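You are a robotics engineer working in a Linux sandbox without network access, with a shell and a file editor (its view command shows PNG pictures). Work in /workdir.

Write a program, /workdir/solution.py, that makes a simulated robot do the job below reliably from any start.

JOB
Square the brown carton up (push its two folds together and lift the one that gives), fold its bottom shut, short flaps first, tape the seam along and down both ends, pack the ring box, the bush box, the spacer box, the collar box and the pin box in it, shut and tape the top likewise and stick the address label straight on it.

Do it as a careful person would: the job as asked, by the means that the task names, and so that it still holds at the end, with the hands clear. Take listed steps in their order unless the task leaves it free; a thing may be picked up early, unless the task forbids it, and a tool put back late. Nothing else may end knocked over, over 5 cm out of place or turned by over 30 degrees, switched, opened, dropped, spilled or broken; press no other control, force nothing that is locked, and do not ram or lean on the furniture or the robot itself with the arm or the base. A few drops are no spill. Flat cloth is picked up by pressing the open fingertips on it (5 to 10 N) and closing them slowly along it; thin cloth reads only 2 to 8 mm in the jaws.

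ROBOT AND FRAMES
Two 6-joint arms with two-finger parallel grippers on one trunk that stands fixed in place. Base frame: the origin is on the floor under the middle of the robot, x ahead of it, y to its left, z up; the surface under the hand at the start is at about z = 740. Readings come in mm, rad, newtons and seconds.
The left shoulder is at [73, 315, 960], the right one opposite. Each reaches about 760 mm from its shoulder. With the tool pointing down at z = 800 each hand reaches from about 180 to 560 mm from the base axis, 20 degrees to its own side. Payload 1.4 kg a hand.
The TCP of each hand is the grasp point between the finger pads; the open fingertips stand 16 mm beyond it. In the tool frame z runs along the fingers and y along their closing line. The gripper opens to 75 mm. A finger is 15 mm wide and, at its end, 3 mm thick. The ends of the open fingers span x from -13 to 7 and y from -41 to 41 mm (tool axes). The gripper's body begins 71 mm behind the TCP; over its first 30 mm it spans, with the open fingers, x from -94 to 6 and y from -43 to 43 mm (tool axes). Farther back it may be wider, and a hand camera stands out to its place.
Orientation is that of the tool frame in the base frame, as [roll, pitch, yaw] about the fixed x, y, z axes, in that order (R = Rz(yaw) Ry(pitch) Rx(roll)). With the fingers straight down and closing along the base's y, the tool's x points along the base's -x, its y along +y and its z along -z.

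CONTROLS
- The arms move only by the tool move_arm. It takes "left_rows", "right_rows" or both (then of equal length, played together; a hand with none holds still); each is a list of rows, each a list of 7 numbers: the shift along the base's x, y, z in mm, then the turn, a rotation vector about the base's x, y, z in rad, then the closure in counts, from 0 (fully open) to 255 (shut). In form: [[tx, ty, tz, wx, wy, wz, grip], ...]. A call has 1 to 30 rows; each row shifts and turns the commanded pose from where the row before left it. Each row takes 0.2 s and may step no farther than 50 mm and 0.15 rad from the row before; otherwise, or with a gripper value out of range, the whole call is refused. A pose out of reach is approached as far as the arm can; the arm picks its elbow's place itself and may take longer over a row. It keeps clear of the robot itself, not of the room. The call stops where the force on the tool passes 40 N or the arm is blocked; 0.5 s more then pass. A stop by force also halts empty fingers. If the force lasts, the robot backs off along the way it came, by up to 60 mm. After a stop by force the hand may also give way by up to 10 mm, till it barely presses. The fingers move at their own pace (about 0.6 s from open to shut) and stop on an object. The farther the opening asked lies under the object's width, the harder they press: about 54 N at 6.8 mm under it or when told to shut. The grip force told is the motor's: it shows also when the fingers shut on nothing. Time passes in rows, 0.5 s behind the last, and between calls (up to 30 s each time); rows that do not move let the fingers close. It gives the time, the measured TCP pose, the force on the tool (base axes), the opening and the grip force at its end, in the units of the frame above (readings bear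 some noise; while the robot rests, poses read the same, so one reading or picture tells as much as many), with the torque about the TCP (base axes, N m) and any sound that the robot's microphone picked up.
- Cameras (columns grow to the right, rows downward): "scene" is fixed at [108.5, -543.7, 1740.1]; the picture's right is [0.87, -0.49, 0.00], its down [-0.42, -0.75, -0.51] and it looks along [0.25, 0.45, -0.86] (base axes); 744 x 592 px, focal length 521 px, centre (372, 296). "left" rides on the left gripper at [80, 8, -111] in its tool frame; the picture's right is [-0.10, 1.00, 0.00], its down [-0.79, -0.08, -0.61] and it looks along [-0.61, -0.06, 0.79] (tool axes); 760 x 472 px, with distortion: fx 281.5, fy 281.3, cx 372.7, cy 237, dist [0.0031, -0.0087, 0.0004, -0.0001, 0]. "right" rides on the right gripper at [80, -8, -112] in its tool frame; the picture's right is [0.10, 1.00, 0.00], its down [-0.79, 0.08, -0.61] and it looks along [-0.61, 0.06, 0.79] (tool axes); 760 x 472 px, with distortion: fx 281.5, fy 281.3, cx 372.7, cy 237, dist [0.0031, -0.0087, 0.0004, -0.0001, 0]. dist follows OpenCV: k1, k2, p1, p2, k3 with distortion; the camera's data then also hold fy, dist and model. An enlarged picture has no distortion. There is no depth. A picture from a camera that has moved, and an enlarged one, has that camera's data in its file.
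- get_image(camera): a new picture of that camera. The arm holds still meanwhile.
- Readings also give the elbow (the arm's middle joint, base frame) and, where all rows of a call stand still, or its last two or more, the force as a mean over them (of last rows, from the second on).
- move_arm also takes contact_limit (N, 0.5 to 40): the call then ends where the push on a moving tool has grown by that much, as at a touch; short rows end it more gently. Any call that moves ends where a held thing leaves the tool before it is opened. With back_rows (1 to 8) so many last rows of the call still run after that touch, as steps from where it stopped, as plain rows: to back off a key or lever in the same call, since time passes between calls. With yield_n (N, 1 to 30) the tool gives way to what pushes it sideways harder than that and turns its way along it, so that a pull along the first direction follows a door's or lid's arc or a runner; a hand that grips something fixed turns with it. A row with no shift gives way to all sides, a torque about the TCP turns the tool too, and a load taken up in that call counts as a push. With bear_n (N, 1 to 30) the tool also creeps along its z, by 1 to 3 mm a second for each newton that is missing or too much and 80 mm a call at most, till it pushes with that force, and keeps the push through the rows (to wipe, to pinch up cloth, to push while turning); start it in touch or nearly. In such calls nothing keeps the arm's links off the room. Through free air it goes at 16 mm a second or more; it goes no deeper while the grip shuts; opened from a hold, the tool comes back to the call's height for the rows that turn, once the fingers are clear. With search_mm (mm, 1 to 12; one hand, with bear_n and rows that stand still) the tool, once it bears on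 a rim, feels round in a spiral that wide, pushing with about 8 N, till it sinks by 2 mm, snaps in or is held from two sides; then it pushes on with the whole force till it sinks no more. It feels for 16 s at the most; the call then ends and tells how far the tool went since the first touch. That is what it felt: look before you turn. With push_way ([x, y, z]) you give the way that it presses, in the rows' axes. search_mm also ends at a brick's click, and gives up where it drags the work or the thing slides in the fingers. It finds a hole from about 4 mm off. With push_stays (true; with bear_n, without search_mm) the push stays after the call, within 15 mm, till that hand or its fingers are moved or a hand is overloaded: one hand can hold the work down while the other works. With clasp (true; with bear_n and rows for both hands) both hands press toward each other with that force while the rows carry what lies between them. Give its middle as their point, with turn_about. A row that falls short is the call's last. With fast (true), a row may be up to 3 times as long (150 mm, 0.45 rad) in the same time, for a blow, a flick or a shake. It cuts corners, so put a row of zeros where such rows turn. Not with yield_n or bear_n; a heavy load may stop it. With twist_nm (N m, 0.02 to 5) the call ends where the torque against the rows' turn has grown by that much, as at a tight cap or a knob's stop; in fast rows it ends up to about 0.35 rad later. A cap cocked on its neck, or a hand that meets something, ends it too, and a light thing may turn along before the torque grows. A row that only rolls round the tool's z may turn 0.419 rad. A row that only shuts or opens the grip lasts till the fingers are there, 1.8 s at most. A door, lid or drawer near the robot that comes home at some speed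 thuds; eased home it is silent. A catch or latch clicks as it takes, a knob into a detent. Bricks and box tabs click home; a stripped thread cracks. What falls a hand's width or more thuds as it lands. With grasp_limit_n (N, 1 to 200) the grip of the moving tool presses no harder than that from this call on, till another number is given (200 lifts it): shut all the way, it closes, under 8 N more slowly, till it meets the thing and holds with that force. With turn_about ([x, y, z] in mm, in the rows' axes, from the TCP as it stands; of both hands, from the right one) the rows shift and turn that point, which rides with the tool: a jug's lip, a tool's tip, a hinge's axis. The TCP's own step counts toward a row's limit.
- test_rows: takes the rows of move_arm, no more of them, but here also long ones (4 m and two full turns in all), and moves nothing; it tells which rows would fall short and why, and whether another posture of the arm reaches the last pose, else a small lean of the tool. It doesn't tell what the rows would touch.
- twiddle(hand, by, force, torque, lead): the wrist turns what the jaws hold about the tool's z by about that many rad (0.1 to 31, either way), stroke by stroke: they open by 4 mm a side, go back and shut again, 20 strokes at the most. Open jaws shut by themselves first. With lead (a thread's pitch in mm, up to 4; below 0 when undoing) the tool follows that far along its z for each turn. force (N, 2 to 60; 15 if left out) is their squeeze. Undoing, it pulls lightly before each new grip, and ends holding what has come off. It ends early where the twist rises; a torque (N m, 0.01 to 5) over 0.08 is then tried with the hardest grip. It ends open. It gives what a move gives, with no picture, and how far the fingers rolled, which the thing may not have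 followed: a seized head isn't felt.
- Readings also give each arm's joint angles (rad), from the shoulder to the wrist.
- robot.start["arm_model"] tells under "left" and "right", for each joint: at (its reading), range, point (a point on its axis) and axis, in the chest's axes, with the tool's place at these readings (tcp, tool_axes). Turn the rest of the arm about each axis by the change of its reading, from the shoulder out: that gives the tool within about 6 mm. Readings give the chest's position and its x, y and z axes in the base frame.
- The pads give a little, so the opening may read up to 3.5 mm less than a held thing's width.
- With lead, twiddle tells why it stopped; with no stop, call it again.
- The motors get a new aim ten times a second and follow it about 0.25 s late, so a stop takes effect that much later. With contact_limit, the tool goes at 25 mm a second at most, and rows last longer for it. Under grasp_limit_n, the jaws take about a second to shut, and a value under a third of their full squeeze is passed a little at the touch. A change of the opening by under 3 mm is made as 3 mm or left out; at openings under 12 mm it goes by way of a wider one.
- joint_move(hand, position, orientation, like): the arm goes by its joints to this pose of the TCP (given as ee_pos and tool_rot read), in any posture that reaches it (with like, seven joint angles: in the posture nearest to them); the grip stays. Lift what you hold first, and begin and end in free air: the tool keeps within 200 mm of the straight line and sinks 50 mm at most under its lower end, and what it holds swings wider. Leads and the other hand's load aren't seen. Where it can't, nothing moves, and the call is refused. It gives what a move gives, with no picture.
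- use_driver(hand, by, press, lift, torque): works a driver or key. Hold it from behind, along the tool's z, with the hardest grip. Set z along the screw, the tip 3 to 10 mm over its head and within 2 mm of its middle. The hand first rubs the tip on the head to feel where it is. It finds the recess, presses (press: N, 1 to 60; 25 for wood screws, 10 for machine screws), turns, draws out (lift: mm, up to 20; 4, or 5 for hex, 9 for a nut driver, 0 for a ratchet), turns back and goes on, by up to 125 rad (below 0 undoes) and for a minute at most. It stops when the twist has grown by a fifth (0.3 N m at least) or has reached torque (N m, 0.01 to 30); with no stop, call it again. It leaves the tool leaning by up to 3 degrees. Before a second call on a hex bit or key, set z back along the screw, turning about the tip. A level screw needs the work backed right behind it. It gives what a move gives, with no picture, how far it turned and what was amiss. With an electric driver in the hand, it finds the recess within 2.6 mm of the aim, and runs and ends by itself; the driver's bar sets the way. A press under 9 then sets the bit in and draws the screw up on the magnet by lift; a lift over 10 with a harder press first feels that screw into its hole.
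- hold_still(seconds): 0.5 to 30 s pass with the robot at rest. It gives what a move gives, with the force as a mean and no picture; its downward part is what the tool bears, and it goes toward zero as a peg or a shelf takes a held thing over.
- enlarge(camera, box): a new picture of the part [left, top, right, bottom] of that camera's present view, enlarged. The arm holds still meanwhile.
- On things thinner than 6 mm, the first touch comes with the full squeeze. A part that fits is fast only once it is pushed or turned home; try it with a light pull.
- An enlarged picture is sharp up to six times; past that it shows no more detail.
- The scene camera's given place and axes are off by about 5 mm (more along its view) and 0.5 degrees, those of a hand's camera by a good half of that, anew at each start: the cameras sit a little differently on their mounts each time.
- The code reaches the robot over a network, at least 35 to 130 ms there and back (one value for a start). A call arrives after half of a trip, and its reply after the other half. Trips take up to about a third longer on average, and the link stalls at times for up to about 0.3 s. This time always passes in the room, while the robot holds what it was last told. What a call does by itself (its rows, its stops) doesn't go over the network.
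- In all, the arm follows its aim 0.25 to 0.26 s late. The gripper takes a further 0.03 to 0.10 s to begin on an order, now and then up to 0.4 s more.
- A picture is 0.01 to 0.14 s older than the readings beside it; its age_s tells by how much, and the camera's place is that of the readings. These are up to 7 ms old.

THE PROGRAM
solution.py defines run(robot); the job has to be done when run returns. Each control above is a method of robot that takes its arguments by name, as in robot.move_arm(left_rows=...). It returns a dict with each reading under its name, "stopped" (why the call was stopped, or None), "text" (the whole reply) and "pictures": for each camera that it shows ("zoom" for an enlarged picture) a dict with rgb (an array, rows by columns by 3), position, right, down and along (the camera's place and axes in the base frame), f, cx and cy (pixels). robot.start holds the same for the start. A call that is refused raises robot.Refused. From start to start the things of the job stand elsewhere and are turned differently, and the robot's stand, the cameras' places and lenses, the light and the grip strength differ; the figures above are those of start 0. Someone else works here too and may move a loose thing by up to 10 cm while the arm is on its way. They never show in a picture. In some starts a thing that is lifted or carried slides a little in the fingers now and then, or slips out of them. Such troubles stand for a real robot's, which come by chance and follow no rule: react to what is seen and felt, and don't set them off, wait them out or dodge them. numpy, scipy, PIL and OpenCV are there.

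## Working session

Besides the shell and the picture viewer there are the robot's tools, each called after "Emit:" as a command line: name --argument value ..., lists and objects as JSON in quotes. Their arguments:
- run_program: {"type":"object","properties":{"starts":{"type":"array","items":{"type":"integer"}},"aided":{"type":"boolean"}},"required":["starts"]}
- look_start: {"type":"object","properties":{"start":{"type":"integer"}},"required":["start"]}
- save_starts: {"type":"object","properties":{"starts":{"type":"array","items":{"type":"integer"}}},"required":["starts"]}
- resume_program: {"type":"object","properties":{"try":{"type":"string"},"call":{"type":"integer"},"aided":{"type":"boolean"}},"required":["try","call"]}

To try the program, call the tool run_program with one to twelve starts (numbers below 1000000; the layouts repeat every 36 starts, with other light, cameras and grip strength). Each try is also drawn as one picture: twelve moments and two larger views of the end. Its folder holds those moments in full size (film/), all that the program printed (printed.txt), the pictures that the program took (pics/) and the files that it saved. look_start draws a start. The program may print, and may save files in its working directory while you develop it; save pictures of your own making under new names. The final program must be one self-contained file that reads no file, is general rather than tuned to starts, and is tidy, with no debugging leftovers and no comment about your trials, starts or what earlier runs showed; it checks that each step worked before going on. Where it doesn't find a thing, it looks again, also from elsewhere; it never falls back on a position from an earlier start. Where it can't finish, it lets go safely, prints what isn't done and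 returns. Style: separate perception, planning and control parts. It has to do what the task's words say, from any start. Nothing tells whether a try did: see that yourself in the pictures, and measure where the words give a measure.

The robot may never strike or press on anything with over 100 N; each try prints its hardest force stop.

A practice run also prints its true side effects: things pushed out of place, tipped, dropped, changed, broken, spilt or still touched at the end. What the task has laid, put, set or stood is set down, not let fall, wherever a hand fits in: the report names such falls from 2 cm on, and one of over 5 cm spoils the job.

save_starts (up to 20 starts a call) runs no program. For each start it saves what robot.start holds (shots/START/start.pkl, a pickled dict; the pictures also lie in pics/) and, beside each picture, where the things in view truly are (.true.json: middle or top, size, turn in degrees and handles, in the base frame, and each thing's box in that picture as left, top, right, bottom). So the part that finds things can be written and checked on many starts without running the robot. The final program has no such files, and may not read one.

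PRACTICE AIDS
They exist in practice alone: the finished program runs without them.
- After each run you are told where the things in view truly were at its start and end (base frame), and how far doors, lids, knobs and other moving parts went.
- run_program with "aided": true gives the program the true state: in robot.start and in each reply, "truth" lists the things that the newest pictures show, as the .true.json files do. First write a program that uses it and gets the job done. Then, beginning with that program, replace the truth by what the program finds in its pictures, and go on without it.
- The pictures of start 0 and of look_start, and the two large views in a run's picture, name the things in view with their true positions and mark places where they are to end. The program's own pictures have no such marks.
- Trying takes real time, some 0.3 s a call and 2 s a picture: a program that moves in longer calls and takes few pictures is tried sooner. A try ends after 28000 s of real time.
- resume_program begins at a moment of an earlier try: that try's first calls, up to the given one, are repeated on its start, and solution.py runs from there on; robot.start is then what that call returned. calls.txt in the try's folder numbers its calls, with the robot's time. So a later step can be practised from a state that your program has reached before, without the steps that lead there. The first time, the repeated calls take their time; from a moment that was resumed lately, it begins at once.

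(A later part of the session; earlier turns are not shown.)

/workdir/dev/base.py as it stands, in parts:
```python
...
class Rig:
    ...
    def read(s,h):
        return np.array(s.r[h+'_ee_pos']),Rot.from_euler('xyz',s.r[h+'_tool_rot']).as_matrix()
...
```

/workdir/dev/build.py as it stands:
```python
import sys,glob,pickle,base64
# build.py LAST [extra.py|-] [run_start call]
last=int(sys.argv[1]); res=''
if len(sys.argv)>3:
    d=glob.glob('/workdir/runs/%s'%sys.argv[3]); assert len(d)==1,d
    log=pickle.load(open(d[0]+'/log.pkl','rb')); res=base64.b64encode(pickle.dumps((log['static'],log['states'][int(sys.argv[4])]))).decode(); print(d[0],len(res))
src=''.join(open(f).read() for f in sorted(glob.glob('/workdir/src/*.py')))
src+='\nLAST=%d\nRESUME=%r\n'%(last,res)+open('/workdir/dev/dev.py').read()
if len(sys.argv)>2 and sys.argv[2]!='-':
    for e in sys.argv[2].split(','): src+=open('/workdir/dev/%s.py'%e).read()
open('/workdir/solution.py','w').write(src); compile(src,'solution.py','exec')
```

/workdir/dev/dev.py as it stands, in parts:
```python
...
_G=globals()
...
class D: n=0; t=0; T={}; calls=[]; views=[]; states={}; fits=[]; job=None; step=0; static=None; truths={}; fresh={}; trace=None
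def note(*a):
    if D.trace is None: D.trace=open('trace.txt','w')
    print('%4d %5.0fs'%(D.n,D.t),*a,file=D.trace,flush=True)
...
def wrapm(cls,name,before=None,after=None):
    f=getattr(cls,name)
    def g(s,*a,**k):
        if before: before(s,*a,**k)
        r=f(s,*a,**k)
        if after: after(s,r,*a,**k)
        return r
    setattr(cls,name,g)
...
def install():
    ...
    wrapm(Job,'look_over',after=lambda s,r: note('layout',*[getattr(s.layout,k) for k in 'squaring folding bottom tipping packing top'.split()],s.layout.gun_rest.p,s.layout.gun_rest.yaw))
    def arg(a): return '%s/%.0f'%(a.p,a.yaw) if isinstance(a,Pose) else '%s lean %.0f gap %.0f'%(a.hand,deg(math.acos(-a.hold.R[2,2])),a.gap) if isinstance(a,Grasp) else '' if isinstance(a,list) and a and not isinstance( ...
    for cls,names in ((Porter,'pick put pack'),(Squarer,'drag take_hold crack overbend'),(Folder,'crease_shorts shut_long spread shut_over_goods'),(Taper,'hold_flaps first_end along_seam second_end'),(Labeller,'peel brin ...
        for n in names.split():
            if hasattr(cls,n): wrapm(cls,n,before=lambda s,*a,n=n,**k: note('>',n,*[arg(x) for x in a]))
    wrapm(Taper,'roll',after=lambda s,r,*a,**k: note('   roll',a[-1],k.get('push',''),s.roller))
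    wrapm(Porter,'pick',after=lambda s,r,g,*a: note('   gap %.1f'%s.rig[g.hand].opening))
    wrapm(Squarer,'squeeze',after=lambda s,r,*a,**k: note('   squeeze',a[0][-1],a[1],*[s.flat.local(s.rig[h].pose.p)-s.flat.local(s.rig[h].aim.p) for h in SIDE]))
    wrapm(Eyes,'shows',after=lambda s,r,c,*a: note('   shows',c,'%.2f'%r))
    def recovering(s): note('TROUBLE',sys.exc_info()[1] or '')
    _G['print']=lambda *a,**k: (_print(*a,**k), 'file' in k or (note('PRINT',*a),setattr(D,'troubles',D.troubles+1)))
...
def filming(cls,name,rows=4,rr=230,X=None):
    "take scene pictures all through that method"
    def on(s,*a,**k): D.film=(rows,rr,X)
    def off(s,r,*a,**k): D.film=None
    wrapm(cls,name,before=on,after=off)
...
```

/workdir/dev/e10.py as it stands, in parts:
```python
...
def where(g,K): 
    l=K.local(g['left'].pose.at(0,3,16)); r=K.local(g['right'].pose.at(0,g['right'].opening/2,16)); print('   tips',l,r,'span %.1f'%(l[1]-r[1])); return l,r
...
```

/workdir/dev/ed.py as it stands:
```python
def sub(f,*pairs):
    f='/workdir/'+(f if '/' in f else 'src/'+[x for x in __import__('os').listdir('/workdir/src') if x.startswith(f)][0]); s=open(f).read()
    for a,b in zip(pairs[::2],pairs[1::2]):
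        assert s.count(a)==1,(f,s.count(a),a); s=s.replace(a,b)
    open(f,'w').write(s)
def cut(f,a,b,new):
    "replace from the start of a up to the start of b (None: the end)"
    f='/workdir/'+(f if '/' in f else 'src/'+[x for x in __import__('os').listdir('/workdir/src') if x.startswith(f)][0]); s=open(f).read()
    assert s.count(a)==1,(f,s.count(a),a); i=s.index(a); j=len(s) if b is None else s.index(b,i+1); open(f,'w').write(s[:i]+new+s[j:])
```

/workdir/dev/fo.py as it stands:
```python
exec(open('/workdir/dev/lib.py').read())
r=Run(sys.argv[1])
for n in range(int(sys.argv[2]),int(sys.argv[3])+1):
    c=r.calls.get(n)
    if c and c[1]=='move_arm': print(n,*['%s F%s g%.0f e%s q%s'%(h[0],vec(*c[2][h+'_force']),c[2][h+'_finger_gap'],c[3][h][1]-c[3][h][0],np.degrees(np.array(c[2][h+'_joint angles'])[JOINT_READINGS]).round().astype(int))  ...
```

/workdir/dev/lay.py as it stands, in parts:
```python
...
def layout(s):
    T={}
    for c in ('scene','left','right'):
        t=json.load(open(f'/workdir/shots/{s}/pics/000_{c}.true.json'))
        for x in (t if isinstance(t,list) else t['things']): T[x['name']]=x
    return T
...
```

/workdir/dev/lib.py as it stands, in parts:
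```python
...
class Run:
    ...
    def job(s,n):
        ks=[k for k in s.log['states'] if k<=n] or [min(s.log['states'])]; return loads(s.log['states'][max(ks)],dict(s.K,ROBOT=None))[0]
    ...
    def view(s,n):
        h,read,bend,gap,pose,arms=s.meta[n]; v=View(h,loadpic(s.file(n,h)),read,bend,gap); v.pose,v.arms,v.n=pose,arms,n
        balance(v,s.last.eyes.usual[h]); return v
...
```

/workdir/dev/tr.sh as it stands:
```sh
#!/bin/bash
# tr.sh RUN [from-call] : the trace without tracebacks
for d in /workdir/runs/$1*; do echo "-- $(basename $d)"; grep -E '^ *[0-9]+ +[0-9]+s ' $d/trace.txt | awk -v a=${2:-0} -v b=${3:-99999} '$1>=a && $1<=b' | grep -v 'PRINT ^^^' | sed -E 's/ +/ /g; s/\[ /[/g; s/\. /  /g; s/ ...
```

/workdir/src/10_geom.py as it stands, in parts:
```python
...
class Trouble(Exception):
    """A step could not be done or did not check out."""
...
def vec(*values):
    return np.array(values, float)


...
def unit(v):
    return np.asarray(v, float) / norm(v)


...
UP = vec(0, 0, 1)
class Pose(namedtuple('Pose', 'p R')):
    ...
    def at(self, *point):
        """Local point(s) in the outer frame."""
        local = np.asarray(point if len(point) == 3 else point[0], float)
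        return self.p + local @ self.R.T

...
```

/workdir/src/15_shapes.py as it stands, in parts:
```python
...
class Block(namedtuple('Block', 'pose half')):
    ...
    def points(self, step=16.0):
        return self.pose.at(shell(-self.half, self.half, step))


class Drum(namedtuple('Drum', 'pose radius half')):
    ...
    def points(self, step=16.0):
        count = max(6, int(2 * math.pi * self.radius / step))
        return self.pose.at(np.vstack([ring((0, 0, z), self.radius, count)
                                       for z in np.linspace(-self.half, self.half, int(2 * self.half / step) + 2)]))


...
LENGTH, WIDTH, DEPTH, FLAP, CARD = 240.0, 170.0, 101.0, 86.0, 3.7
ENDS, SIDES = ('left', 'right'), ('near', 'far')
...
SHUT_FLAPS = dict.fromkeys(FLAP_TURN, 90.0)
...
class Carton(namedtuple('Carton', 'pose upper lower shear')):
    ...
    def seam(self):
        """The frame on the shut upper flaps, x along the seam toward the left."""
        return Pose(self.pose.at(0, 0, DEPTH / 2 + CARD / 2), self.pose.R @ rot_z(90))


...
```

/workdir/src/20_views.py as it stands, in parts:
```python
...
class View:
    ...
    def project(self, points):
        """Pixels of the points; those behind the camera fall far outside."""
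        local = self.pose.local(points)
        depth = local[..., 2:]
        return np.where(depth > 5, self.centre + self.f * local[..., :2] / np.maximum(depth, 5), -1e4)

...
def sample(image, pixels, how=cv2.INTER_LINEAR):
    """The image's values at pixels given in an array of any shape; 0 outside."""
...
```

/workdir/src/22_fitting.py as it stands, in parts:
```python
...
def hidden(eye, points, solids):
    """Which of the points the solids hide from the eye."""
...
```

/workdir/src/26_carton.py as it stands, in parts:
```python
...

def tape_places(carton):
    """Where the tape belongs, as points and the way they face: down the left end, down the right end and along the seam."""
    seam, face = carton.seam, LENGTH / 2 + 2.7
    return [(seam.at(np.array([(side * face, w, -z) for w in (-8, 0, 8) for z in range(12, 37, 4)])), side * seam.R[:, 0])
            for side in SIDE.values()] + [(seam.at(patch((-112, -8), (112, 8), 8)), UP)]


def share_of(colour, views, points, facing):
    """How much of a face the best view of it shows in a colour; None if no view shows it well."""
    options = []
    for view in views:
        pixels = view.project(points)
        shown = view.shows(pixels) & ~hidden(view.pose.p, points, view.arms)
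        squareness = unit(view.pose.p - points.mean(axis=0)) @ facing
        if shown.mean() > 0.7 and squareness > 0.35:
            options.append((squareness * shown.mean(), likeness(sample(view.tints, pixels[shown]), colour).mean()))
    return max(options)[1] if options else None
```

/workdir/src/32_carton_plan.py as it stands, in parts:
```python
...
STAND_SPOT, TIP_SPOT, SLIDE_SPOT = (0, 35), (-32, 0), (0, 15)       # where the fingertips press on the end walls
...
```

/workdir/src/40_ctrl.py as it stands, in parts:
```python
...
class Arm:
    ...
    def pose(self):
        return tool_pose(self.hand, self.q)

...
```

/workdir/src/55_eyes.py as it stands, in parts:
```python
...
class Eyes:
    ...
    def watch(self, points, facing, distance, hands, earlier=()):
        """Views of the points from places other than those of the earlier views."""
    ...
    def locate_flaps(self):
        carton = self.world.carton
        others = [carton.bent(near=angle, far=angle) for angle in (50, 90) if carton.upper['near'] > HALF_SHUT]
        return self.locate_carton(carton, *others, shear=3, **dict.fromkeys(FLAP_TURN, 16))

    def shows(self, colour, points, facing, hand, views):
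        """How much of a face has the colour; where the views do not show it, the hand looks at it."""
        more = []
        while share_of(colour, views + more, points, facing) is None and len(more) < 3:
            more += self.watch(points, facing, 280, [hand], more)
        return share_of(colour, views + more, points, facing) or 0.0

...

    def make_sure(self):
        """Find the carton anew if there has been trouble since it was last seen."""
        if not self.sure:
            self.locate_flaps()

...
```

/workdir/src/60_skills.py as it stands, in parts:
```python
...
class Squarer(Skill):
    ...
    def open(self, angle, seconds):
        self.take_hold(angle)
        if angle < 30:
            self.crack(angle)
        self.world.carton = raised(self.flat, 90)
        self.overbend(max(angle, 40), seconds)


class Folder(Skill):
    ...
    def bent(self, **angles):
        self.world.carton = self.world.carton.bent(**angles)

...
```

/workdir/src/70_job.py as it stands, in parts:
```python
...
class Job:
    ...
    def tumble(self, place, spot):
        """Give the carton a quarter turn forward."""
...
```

View /workdir/view/a.png

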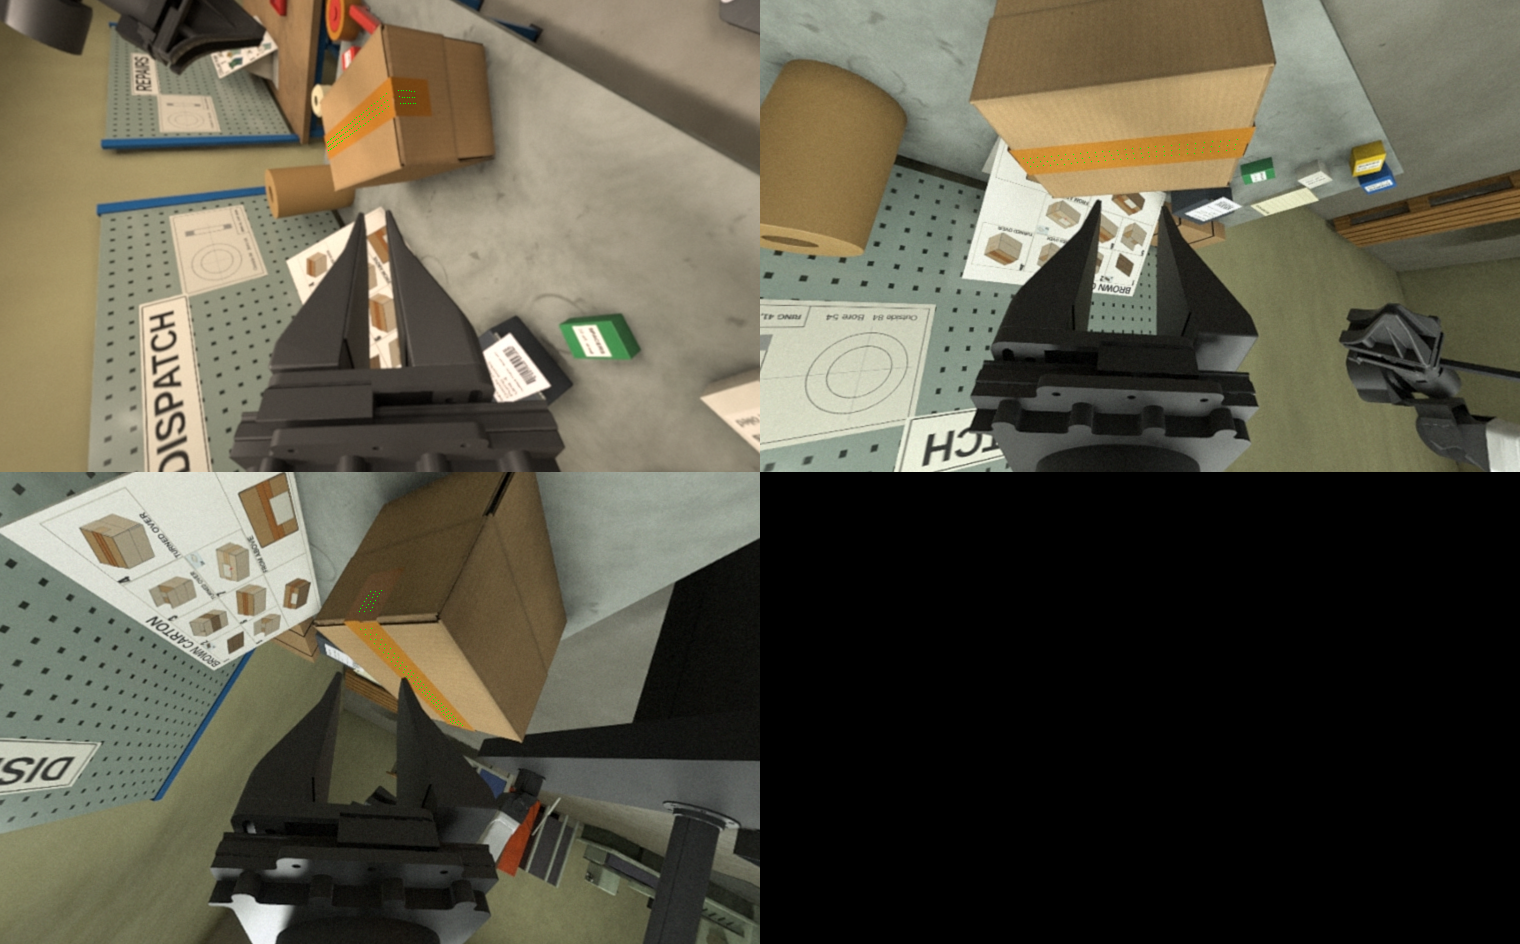

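```bash
cd /workdir && cat > /tmp/t.py <<'EOF'
exec(open('/workdir/dev/lib.py').read())
np.set_printoptions(precision=2)
for name,ns in (('079',(361,362,365)),('075',(320,321))):
  r=Run(name)
  for n in ns:
    v=r.view(n); c=r.job(ns[-1]).world.carton
    for k,(pts,f) in enumerate(tape_places(c)):
        if unit(v.pose.p-pts.mean(0))@f>0.2:
            t=sample(v.tints,v.project(pts)); s=sample(v.tints,v.project(np.vstack([pts+d*c.seam.R[:,1] for d in (-52,52)])))
            print(name,n,k,np.median(t,0),np.median(s,0),np.percentile(t[:,0]-np.median(s[:,0]),[5,50]),np.percentile(s[:,0]-np.median(s[:,0]),[50,95]), np.percentile(t[:,0]-t[:,1]-np.median(s[:,0]-s[:,1]),[5,50]))
EOF
python3 /tmp/t.py
```

```text
079 361 0 [ 0.44 -0.89 -0.76] [ 0.22 -0.29 -0.52] [0.21 0.22] [0.   0.01] [0.78 0.82]
079 361 2 [ 0.4  -0.84 -0.08] [ 0.2  -0.26  0.08] [0.19 0.2 ] [0.   0.01] [0.73 0.78]
079 362 2 [ 0.4  -0.83 -0.06] [ 0.19 -0.24  0.12] [0.19 0.2 ] [0.   0.01] [0.74 0.79]
079 365 1 [ 0.32 -0.33 -0.77] [ 0.23 -0.36 -0.81] [0.07 0.08] [0.   0.01] [0.02 0.05]
079 365 2 [ 0.4  -0.85 -0.17] [ 0.2  -0.24 -0.02] [0.19 0.2 ] [0.   0.01] [0.71 0.8 ]
075 320 0 [ 0.44 -0.87 -0.76] [ 0.23 -0.29 -0.53] [0.2  0.21] [-0.    0.01] [0.76 0.8 ]
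075 320 2 [ 0.4  -0.84 -0.04] [ 0.2  -0.25  0.11] [0.12 0.2 ] [0.   0.01] [0.36 0.79]
075 321 2 [ 0.4  -0.86 -0.04] [ 0.2  -0.24  0.11] [0.08 0.2 ] [0.   0.01] [0.2  0.82]
```

```bash
cd /workdir && cat > /tmp/e.py <<'EOF'
exec(open('/workdir/dev/ed.py').read())
s=open('/workdir/src/26_carton.py').read()
s=s[:s.index('def tape_places')]+'''def tape_places(carton):
    """The tape's way along the seam and down the left end: rows of points on it and on either side, and the way they face."""
    seam, across = carton.seam, (-52, -8, 0, 8, 52)
    return [(seam.at(np.array([[(u, w, 0) for w in across] for u in range(-112, 113, 8)])), UP),
            (seam.at(np.array([[(LENGTH / 2 + 2.7, w, -z) for w in across] for z in range(12, 41, 4)])), seam.R[:, 0])]


def face_tints(views, points, facing):
    """The tints of points on a face in the best view of it, NaN where they are hidden; None if no view shows it well."""
    best = (0, None)
    for view in views:
        pixels = view.project(points)
        shown = view.shows(pixels) & ~hidden(view.pose.p, points, view.arms)
        squareness = unit(view.pose.p - points.reshape(-1, 3).mean(axis=0)) @ facing
        if shown.mean() > 0.7 and squareness > 0.35 and squareness * shown.mean() > best[0]:
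            best = (squareness * shown.mean(), np.where(shown[..., None], sample(view.tints, pixels), np.nan))
    return best[1]


def tape_share(tints):
    """How much of a way shows tape, which is redder than the card on either side."""
    redder = tints[:, 1:-1, 0] - np.nanmedian(tints[:, [0, -1], 0])
    return (redder[np.isfinite(redder)] > 0.045).mean()
'''
open('/workdir/src/26_carton.py','w').write(s)
cut('55','    def shows(','    def make_sure','''    def tints_at(self, points, facing, views):
        """The tints of points on a face; where the views do not show it, the left hand looks at it."""
        more = []
        while face_tints(views + more, points, facing) is None:
            if len(more) == 3:
                raise Trouble('the carton cannot be seen well')
            more += self.watch(points.reshape(-1, 3), facing, 280, ['left'], more)
        return face_tints(views + more, points, facing)

    def taped(self):
        """Whether tape holds the flaps shut all along the seam and goes on down the end where it was cut."""
        views = self.locate_flaps()
        return (min(self.world.carton.upper[name] for name in SIDES) > 72
                and all(tape_share(self.tints_at(points, facing, views)) > 0.8 for points, facing in tape_places(self.world.carton)))

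''')
s=open('/workdir/dev/dev.py').read()
s=s.replace("""    wrapm(Eyes,'shows',after=lambda s,r,c,*a: note('   shows',c,'%.2f'%r))
""","""    ts=tape_share; _G['tape_share']=lambda t: (note('   tape share %.2f'%ts(t)),ts(t))[1]
""")
open('/workdir/dev/dev.py','w').write(s)
EOF
python3 /tmp/e.py; grep -n "^SIDES\|^ENDS\|SIDES, ENDS\|ENDS, SIDES" src/*.py; cat > /tmp/t.py <<'EOF'
exec(open('/workdir/dev/lib.py').read())
for name,ns in (('079',(361,362)),('075',(320,321))):
  r=Run(name); c=r.job(ns[-1]).world.carton; V=[r.view(n) for n in ns]
  print([tape_share(face_tints(V,p,f)) for p,f in tape_places(c)])
EOF
python3 /tmp/t.py; cat > dev/s5.py <<'EOF'
def extra(job):
    D.step=5; job.world.carton=job.world.carton.bent(**SHUT_FLAPS)
EOF
python3 dev/build.py 14 m0,s5 079_start1 362
```

```text
src/15_shapes.py:149:ENDS, SIDES = ('left', 'right'), ('near', 'far')
[np.float64(1.0), np.float64(1.0)]
[np.float64(0.9540229885057471), np.float64(1.0)]
/workdir/runs/079_start1 105176
```

Emit:
resume_program --try "079_start1" --call 362 --aided true

```text
start 1: the program ran to its end; ended at 740 s after 31 calls; force stops 0; side effects: none; picture: runs/080_start1/film.png
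truly, at the start (base frame, mm): brown carton middle [441.0, 65.0, 742.0], turned -90.0 degrees; ring box middle [463.0, 315.0, 760.0], turned 2.0 degrees; brown carton inside top [397.0, 65.0, 828.0], turned -90.0 degrees; bush box middle [372.0, 427.0, 757.0], turned 162.0 degrees; spacer box middle [546.0, 300.0, 755.0], turned 70.0 degrees; collar box middle [467.0, 410.0, 756.0], turned 5.0 degrees; pin box middle [531.0, -488.0, 754.0], turned 36.0 degrees; address label middle [664.0, 286.0, 815.0], turned -88.0 degrees; brown carton back bottom flap middle [347.0, -105.0, 752.0], turned to 0.0 degrees (shut 90.0, open 0.0); brown carton front bottom flap middle [347.0, 65.0, 742.0], turned to 0.0 degrees (shut 90.0, open 0.0); brown carton right bottom flap middle [350.0, -140.0, 745.0], turned to -0.0 degrees (shut 90.0, open 0.0); brown carton left bottom flap middle [352.0, 100.0, 749.0], turned to 0.0 degrees (shut 90.0, open 0.0); brown carton back wall middle [440.0, -105.0, 752.0], turned to 178.0 degrees (shut 90.0, open 0.0); brown carton left wall middle [441.0, 100.0, 749.0], turned to 2.0 degrees (shut 90.0, open 0.0); brown carton back top flap middle [534.0, -106.0, 752.0], turned to 0.0 degrees (shut 90.0, open 0.0); brown carton front top flap middle [535.0, 64.0, 742.0], turned to 0.0 degrees (shut 90.0, open 0.0)
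truly, at the end (base frame, mm): brown carton middle [469.0, 9.0, 915.0], turned -89.0 degrees; ring box middle [376.0, 533.0, 760.0], turned 1.0 degrees; bush box middle [372.0, 427.0, 757.0], turned 162.0 degrees; spacer box middle [546.0, 300.0, 755.0], turned 70.0 degrees; collar box middle [467.0, 410.0, 756.0], turned 5.0 degrees; pin box middle [531.0, -488.0, 754.0], turned 36.0 degrees; address label middle [664.0, 286.0, 815.0], turned -88.0 degrees; brown carton right wall middle [470.0, -114.0, 829.0], turned to 89.1 degrees (shut 90.0, open 0.0); brown carton left wall middle [468.0, 129.0, 828.0], turned to 89.1 degrees (shut 90.0, open 0.0); brown carton right top flap middle [380.0, -115.0, 829.0], turned to 0.1 degrees (shut 90.0, open 0.0); brown carton left top flap middle [378.0, 127.0, 828.0], turned to 1.1 degrees (shut 90.0, open 0.0); brown carton right bottom flap middle [515.0, -71.0, 828.0], turned to 91.6 degrees (shut 90.0, open 0.0); brown carton front top flap middle [375.0, 8.0, 915.0], turned to 0.3 degrees (shut 90.0, open 0.0); brown carton front bottom flap middle [519.0, 9.0, 872.0], turned to 90.3 degrees (shut 90.0, open 0.0); brown carton back bottom flap middle [519.0, 7.0, 785.0], turned to 90.3 degrees (shut 90.0, open 0.0); brown carton back wall middle [469.0, 6.0, 742.0], turned to 90.9 degrees (shut 90.0, open 0.0)
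truly, parts that move: brown carton back bottom flap turns from 90 (shut) to 0 (open) degrees: 0 at the start, 0 to 90.5 on the way, 90.3 at the end; brown carton front bottom flap turns from 90 (shut) to 0 (open) degrees: 0 at the start, 0 to 90.4 on the way, 90.3 at the end; brown carton right bottom flap turns from 90 (shut) to 0 (open) degrees: -0 at the start, -0 to 94.1 on the way, 91.6 at the end; brown carton left bottom flap turns from 90 (shut) to 0 (open) degrees: 0 at the start, 0 to 92.9 on the way, 91.2 at the end; brown carton back wall turns from 90 (shut) to 0 (open) degrees: 178 at the start, 88.9 to 178 on the way, 90.9 at the end; brown carton left wall turns from 90 (shut) to 0 (open) degrees: 2 at the start, 2 to 91.1 on the way, 89.1 at the end; brown carton back top flap turns from 90 (shut) to 0 (open) degrees: 0 at the start, 0 to 0.2 on the way, 0.2 at the end; brown carton front top flap turns from 90 (shut) to 0 (open) degrees: 0 at the start, 0 to 0.4 on the way, 0.3 at the end
turn the carton over: the carton did not turn
^^^^^^^^^^^^^^^^^^^^^^^^^^^^^^^^^^^^
                      for hand, path in paths.items()})
                      ^^^^^^^^^^^^^^^^^^^^^^^^^^^^^^^^^
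  File "solution.py", line 3185, in send
    if not D.film: return _send(s,commands,**o)
                          ~~~~~^^^^^^^^^^^^^^^^
  File "solution.py", line 1972, in send
    self.call('move_arm', **{hand + '_rows': part[first:first + CALL_ROWS] for hand, part in rows.items()},
    ~~~~~~~~~^^^^^^^^^^^^^^^^^^^^^^^^^^^^^^^^^^^^^^^^^^^^^^^^^^^^^^^^^^^^^^^^^^^^^^^^^^^^^^^^^^^^^^^^^^^^^^
              **options)
              ^^^^^^^^^^
  File "solution.py", line 3083, in g
    if after: after(s,r,*a,**k)
              ~~~~~^^^^^^^^^^^^
  File "solution.py", line 3095, in called
    if D.t-D.t0>CAP or D.troubles>MAXT: raise RuntimeError('dev cap')
                                        ^^^^^^^^^^^^^^^^^^^^^^^^^^^^^
RuntimeError: dev cap
```

```bash
cd /workdir && dev/tr.sh 080_start1 | cut -c1-260; python3 dev/fo.py 080 378 392; sed -n 1,120p src/32_carton_plan.py
```

```text
-- 080_start1
 362 0s == 5 turn the carton over
 362 0s > carry (-32, 0)
 377 702s carton [454 4 -0.2] z 831 up -0.01 shear 4.8 l=90 r=90 n=90 f=90 fit 0.83 moved [-6 4 0.4] | bb=90 fb=90 lb=92 ft=0 lt=1 rt=0 lw=89 rw=89 0.2s
 377 702s > carry (-32, 0)
 392 734s carton [455.9 1.6 0.2] z 830 up -0.02 shear 0.3 l=90 r=90 n=90 f=90 fit 0.95 moved [45.9 1.6 0.4] | bb=90 fb=90 lb=91 ft=0 lt=1 rt=0 lw=89 rw=89 0.2s
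 392 734s PRINT turn the carton over: the carton did not turn
 392 734s > recover
378 l F[8.9 2.3 3.1] g64 e[2.1 0.  1. ] q[  0  17  81  69  49 -69] r F[3.3 0.4 4.8] g64 e[ 0.9 -1.3 -1.3] q[ 36  -8  78  76  91 -74]
379 l F[0.9 1.2 3.6] g64 e[ 0.5 -0.6  0.8] q[ -3  35 144 -70  47  89] r F[ 2.4 -0.9  3.5] g64 e[ 2.  -1.6 -4. ] q[ -1  37 145 -75  46  89]
380 l F[1.5 1.3 5.2] g64 e[ 1.  -0.3  1.8] q[  1  36 144 -73  51  92] r F[ 0.  -1.6  2.3] g64 e[ 3.3 -1.5  1.3] q[  3  37 145 -77  50  92]
381 l F[2.3 1.6 4.2] g64 e[1.4 1.4 1.1] q[  1  36 145 -74  52  91] r F[ 1.6 -2.  -2.9] g64 e[ 3.4 -0.1  1.2] q[  3  37 145 -77  50  92]
382 l F[0.  1.3 2.6] g64 e[-0.7  0.2 -1.9] q[  1  36 145 -73  51  91] r F[ 2.4  0.1 -3.6] g64 e[ 0.  -0.5 -1.4] q[  3  37 146 -77  50  92]
383 l F[-2.1 10.8  4.3] g64 e[-1.9 -1.9  2.2] q[  3  36 145 -74  51  92] r F[ -2.7 -11.3   1.6] g64 e[-2.7  1.2 -1.4] q[  5  37 145 -77  50  92]
384 l F[-9.1  6.3  2.2] g64 e[ 4.8 -0.3  5.3] q[ 2 53 83 58 47 94] r F[-6.1 -5.8  7.4] g64 e[19.1  6.5 32. ] q[ 2 52 83 56 39 92]
385 l F[-7.  12.   2.4] g64 e[2.3 1.6 5.1] q[ 2 55 83 58 48 94] r F[  1.5 -13.5  12. ] g64 e[17.3  6.4 40.8] q[ 2 53 83 57 38 93]
386 l F[-3.2 -1.1  2.6] g64 e[ 0.7 -0.1  0.3] q[ 2 56 83 58 49 94] r F[1.6 0.5 1.7] g64 e[-0.2 -0.5 -1.5] q[ 2 56 83 56 46 93]
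387 l F[-9.4 -2.3  2.6] g64 e[ 2.7 -0.7  2.6] q[-2 56 82 61 50 90] r F[-9.1  2.3  2.5] g64 e[ 2.8 -1.3 -1.1] q[-2 57 82 59 47 89]
388 l F[7.5 1.5 1.4] g64 e[27.2  1.2  6.5] q[ 1 15 90 64 53 45] r F[ 6.6 -3.  -0.3] g64 e[  2.3   4.6 -12.9] q[ -4  27  87  68  43 -33]
389 l F[8.8 0.8 1.3] g64 e[ 2.2 -1.   0.5] q[ 2 14 93 66 53 36] r F[ 6.8 -2.4  0.3] g64 e[ 1.3 -1.9 -3.1] q[ -4  23  89  69  42 -54]
390 l F[7.6 1.4 1.3] g64 e[ 1.7 -1.3  0.3] q[ 2 14 93 66 53 35] r F[ 7.3 -2.8  0.2] g64 e[ 1.4 -2.2 -3.4] q[ -4  23  89  70  42 -54]


# =============================================================================
# Planning: how the hands work the carton
# =============================================================================

# ----------------------------------------------------------------------------- squaring it up

def drag_pose(hand, flat, height):
    """A fingertip over the flat carton."""
    return flat @ placed((0, 70 if hand == 'left' else -200, height), rot_y(-12) @ DOWN, TIP)


def drag_path(flat, goal, solids):
    """Frames through which the flat carton slides to its goal with most room from the solids."""
    def path_by(detour):
        via = flat.toward(goal, 0.5)
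        via = Pose(via.p + (*detour[:2], 0), flat.toward(goal, detour[2]).R)
        return [a.toward(b, share) for a, b in ((flat, via), (via, goal)) for share in (0.25, 0.5, 0.75, 1)]

    def room(detour):
        return clearance(points_of([flat_solids(frame)[0] for frame in path_by(detour)], 20.0), solids)

    detours = product((0, -25, 25), (0, -25, -50), (0.5, 0.1, 0.9))
    return path_by(best_of([(math.hypot(x, y) / 20 + abs(share - 0.5), (x, y, share)) for x, y, share in detours], room, 20)[0])


def stop_pose(flat, y, z=-1.0):
    """The left fingertips on the table, as a stop for the left fold."""
    return flat @ placed((0, y, z), rot_x(-48) @ DOWN, (0, 3, 16))


def straddle_pose(flat, angle, gap, y=0.0, z=-1.0):
    """The right fingers astride the right fold, when the end walls are raised by angle."""
    lean = np.interp(angle, (8, 25, 80, 135), (25, 40, 38, 22))
    fold = vec(0, -LENGTH / 2 - WIDTH * cos(angle), 2 * CARD + WIDTH * sin(angle))
    return flat @ placed(fold + (0, y + gap * cos(lean), z), rot_x(lean) @ DOWN, (0, gap / 2, 16))


def squaring_sweep(flat):
    return sweep(flat_solids(flat) + raised(flat, 135).solids(),
                 left=[stop_pose(flat, 106), stop_pose(flat, 160), stop_pose(flat, 210, 10)],
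                 right=[straddle_pose(flat, angle, 20) for angle in (2, 30, 90, 135)])


# ----------------------------------------------------------------------------- moving it

CLASP_GAP, SQUEEZE = 64.0, 9.0
STAND_SPOT, TIP_SPOT, SLIDE_SPOT = (0, 35), (-32, 0), (0, 15)       # where the fingertips press on the end walls


def clasp_pose(hand, spot, pitch, slant):
    """Both fingertips on an end wall at spot (x, z), in the carton's frame.

    The fingers slant toward the way that pitch names; with a slant above 0 their flat side faces the wall."""
    side = SIDE[hand]
    along = vec(cos(pitch), 0, -sin(pitch))
    fingers = cos(slant) * vec(0, -side, 0) + sin(slant) * along
    return placed((spot[0], side * (LENGTH / 2 + 3), spot[1]), axes(fingers, -along), (5 if slant > 0 else -8, 0, 16))


def off_wall(hand, clasp, distance):
    return clasp.shifted(0, SIDE[hand] * distance, 0)


def clasp_line(hand, clasp, path):
    away = off_wall(hand, clasp, 28)
    return [path[0] @ away, path[-1] @ away] + [frame @ clasp for frame in path]


def best_clasp(hand, carton, path, spot, solids):
    """The clasp that has most room all along the carton's path, and that room."""
    own, on_tool = carton.at(ORIGIN).solids(), hand_points(CLASP_GAP)
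    options = []
    for pitch, slant in product(range(-180, 180, 10), (-25, -15, 20, 30, 40, 48, 58, 68)):
        clasp = clasp_pose(hand, spot, pitch, slant)
        line = clasp_line(hand, clasp, path)
        if margin(hand, line[:2]) > -5:
            options.append((abs(slant - 25) / 10 - min(margin(hand, line), 20), clasp))

    def room(clasp):
        postures = [solve_arm(hand, pose) for pose in clasp_line(hand, clasp, path)]
        sent = [strained(hand, frame @ clasp, -SIDE[hand] * SQUEEZE * frame.R[:, 1], TIP) for frame in (path[0], path[-1])]
        return min([clearance(clasp.at(PALM), own), 10 + 3 * np.min([sent - LIMITS[:, 0], LIMITS[:, 1] - sent])]
                   + [min(3 * spare, room_at(hand, q, on_tool, solids)) for q, spare in postures])

    return best_of(options, lambda clasp: 2 * room(clasp), 40) if options else (None, -math.inf)


def slide_path(carton, place):
    return [carton.pose.toward(carton.moved(place).pose, share) for share in np.linspace(0, 1, 5)]


def tumble_path(carton, place):
    """A quarter turn forward about the carton's length, just clear of the table."""
    path = [carton.moved(carton.place + (place - carton.place) * angle / 90, angle).pose for angle in np.linspace(0, 90, 10)]
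    return path[:1] + [frame.shifted(0, 0, 13) for frame in path] + path[-1:]


def carry_sweep(carton, path, spot, solids):
    out = sweep([solid for frame in path[::2] + path[-1:] for solid in carton.at(frame).solids()])
    for hand in SIDE:
        clasp, _ = best_clasp(hand, carton, path, spot, solids)
        if clasp is None:
            return out._replace(spare=-200)
        out |= sweep(on_tool=hand_points(CLASP_GAP), **{hand: clasp_line(hand, clasp, path)})
    return out


# ----------------------------------------------------------------------------- its flaps

def short_pose(hand, rim, angle, out=0.0, aside=0.0):
    """The shut fingertips on the outside of the short flap at the hand's own end."""
    side, lean = SIDE[hand], np.interp(angle, (-75, 0, 110, 170), (68, 55, 42, 10))
    radius, off = np.interp(angle, (-90, 0, 90, 120, 160), (70, 62, 54, 54, 62)), 4.5 + out
    point = (aside * ramp(angle, 0, 60), side * (LENGTH / 2 - radius * sin(angle) + off * cos(angle)), radius * cos(angle) + off * sin(angle))
    turn = rot_z(side * np.interp(angle, (-75, 0), (18, 0))) @ rot_y(-np.interp(angle, (-75, 0, 100), (0, 18, 0)))
    R = turn @ axes((0, -side * sin(lean), -cos(lean)), (0, side, 0))
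    return rim @ placed(point, R, (np.interp(angle, (0, 90, 150), (-6, 3, 6)), 0, 16))
```

View /workdir/runs/080_start1/film.png

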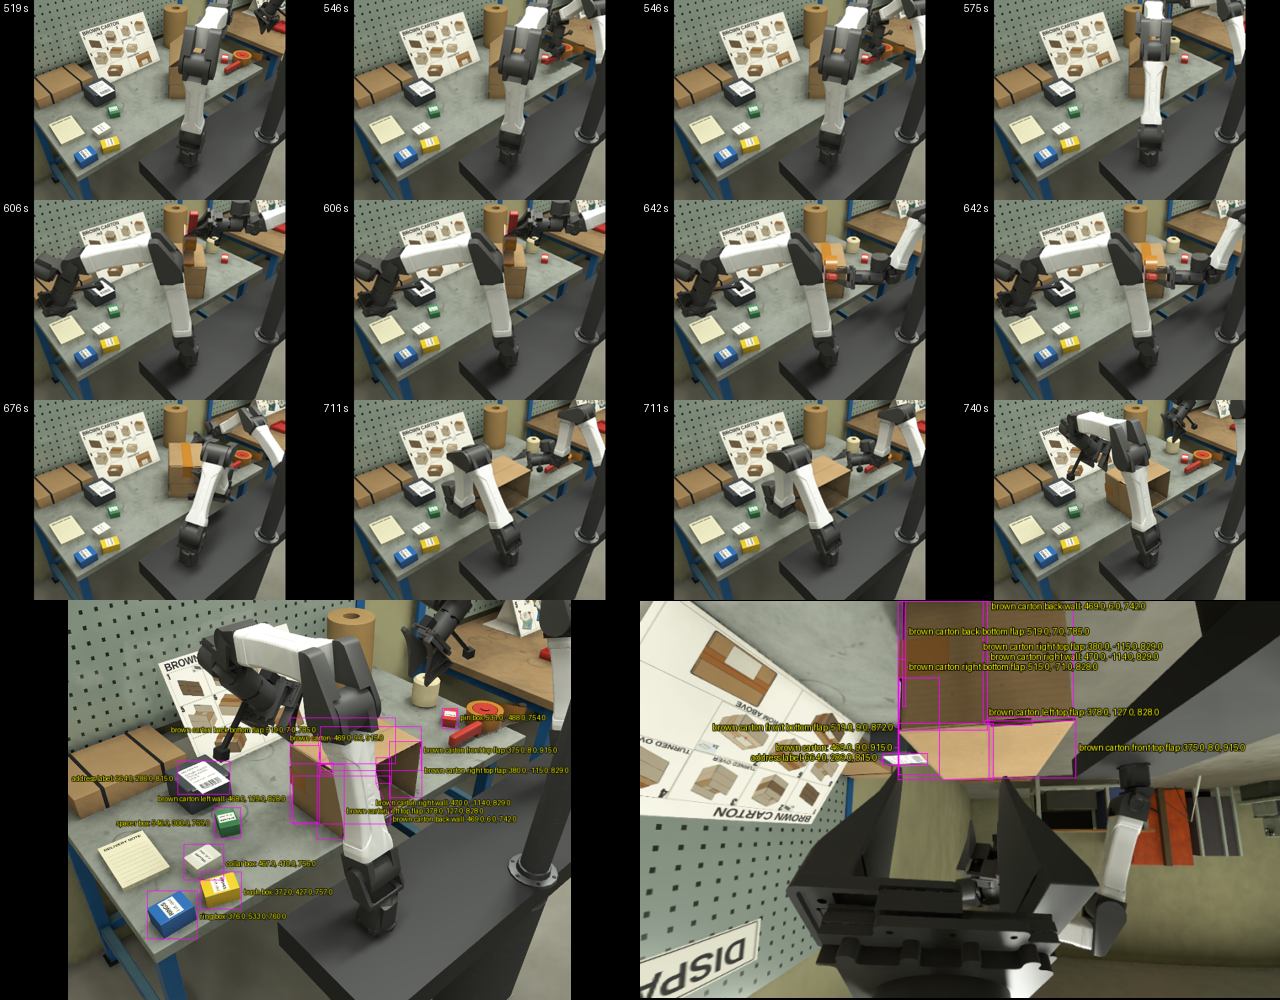

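```bash
cd /workdir && cat > dev/x4.py <<'EOF'
def extra(job):
    filming(Mover,'carry',rows=4,rr=240,X=lambda: vec(430,0,840))
    job.tumble(job.layout.packing,TIP_SPOT)
    raise RuntimeError('end')
EOF
python3 dev/build.py 14 m0,x4 080_start1 377
```

```text
/workdir/runs/080_start1 105236
```

Emit:
resume_program --try "080_start1" --call 377 --aided true

```text
start 1: the program ran to its end; ended at 741 s after 44 calls; force stops 0; side effects: none; picture: runs/081_start1/film.png
truly, at the start (base frame, mm): brown carton middle [441.0, 65.0, 742.0], turned -90.0 degrees; ring box middle [463.0, 315.0, 760.0], turned 2.0 degrees; brown carton inside top [397.0, 65.0, 828.0], turned -90.0 degrees; bush box middle [372.0, 427.0, 757.0], turned 162.0 degrees; spacer box middle [546.0, 300.0, 755.0], turned 70.0 degrees; collar box middle [467.0, 410.0, 756.0], turned 5.0 degrees; pin box middle [531.0, -488.0, 754.0], turned 36.0 degrees; address label middle [664.0, 286.0, 815.0], turned -88.0 degrees; brown carton back bottom flap middle [347.0, -105.0, 752.0], turned to 0.0 degrees (shut 90.0, open 0.0); brown carton front bottom flap middle [347.0, 65.0, 742.0], turned to 0.0 degrees (shut 90.0, open 0.0); brown carton right bottom flap middle [350.0, -140.0, 745.0], turned to -0.0 degrees (shut 90.0, open 0.0); brown carton left bottom flap middle [352.0, 100.0, 749.0], turned to 0.0 degrees (shut 90.0, open 0.0); brown carton back wall middle [440.0, -105.0, 752.0], turned to 178.0 degrees (shut 90.0, open 0.0); brown carton left wall middle [441.0, 100.0, 749.0], turned to 2.0 degrees (shut 90.0, open 0.0); brown carton back top flap middle [534.0, -106.0, 752.0], turned to 0.0 degrees (shut 90.0, open 0.0); brown carton front top flap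 middle [535.0, 64.0, 742.0], turned to 0.0 degrees (shut 90.0, open 0.0)
truly, at the end (base frame, mm): brown carton middle [442.0, 10.0, 915.0], turned -87.0 degrees; ring box middle [376.0, 533.0, 760.0], turned 1.0 degrees; bush box middle [372.0, 427.0, 757.0], turned 162.0 degrees; spacer box middle [546.0, 300.0, 755.0], turned 70.0 degrees; collar box middle [467.0, 410.0, 756.0], turned 5.0 degrees; pin box middle [531.0, -488.0, 754.0], turned 36.0 degrees; address label middle [664.0, 286.0, 815.0], turned -88.0 degrees; brown carton right top flap middle [358.0, -118.0, 829.0], turned to 0.1 degrees (shut 90.0, open 0.0); brown carton right wall middle [448.0, -113.0, 829.0], turned to 89.0 degrees (shut 90.0, open 0.0); brown carton left top flap middle [346.0, 125.0, 828.0], turned to 1.1 degrees (shut 90.0, open 0.0); brown carton front top flap middle [348.0, 5.0, 915.0], turned to 0.4 degrees (shut 90.0, open 0.0); brown carton left wall middle [436.0, 130.0, 828.0], turned to 89.0 degrees (shut 90.0, open 0.0); brown carton right bottom flap middle [492.0, -68.0, 828.0], turned to 91.1 degrees (shut 90.0, open 0.0); brown carton front bottom flap middle [492.0, 13.0, 872.0], turned to 90.3 degrees (shut 90.0, open 0.0); brown carton back bottom flap middle [492.0, 10.0, 785.0], turned to 90.3 degrees (shut 90.0, open 0.0); brown carton back top flap middle [348.0, 3.0, 743.0], turned to 1.0 degrees (shut 90.0, open 0.0)
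truly, parts that move: brown carton back bottom flap turns from 90 (shut) to 0 (open) degrees: 0 at the start, 0 to 90.5 on the way, 90.3 at the end; brown carton front bottom flap turns from 90 (shut) to 0 (open) degrees: 0 at the start, 0 to 90.4 on the way, 90.3 at the end; brown carton right bottom flap turns from 90 (shut) to 0 (open) degrees: -0 at the start, -0 to 94.1 on the way, 91.1 at the end; brown carton left bottom flap turns from 90 (shut) to 0 (open) degrees: 0 at the start, 0 to 92.9 on the way, 90.9 at the end; brown carton back wall turns from 90 (shut) to 0 (open) degrees: 178 at the start, 90.9 to 178 on the way, 90.9 at the end; brown carton left wall turns from 90 (shut) to 0 (open) degrees: 2 at the start, 2 to 89.1 on the way, 89 at the end; brown carton back top flap turns from 90 (shut) to 0 (open) degrees: 0 at the start, 0 to 1 on the way, 1 at the end; brown carton front top flap turns from 90 (shut) to 0 (open) degrees: 0 at the start, 0 to 0.4 on the way, 0.4 at the end
Traceback (most recent call last):
  File "solution.py", line 3165, in run
    extra(job)
    ~~~~~^^^^^
  File "solution.py", line 3197, in extra
    job.tumble(job.layout.packing,TIP_SPOT)
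    ~~~~~~~~~~^^^^^^^^^^^^^^^^^^^^^^^^^^^^^
  File "solution.py", line 2910, in tumble
    raise Trouble('the carton did not turn')
<run_path>.Trouble: the carton did not turn
```

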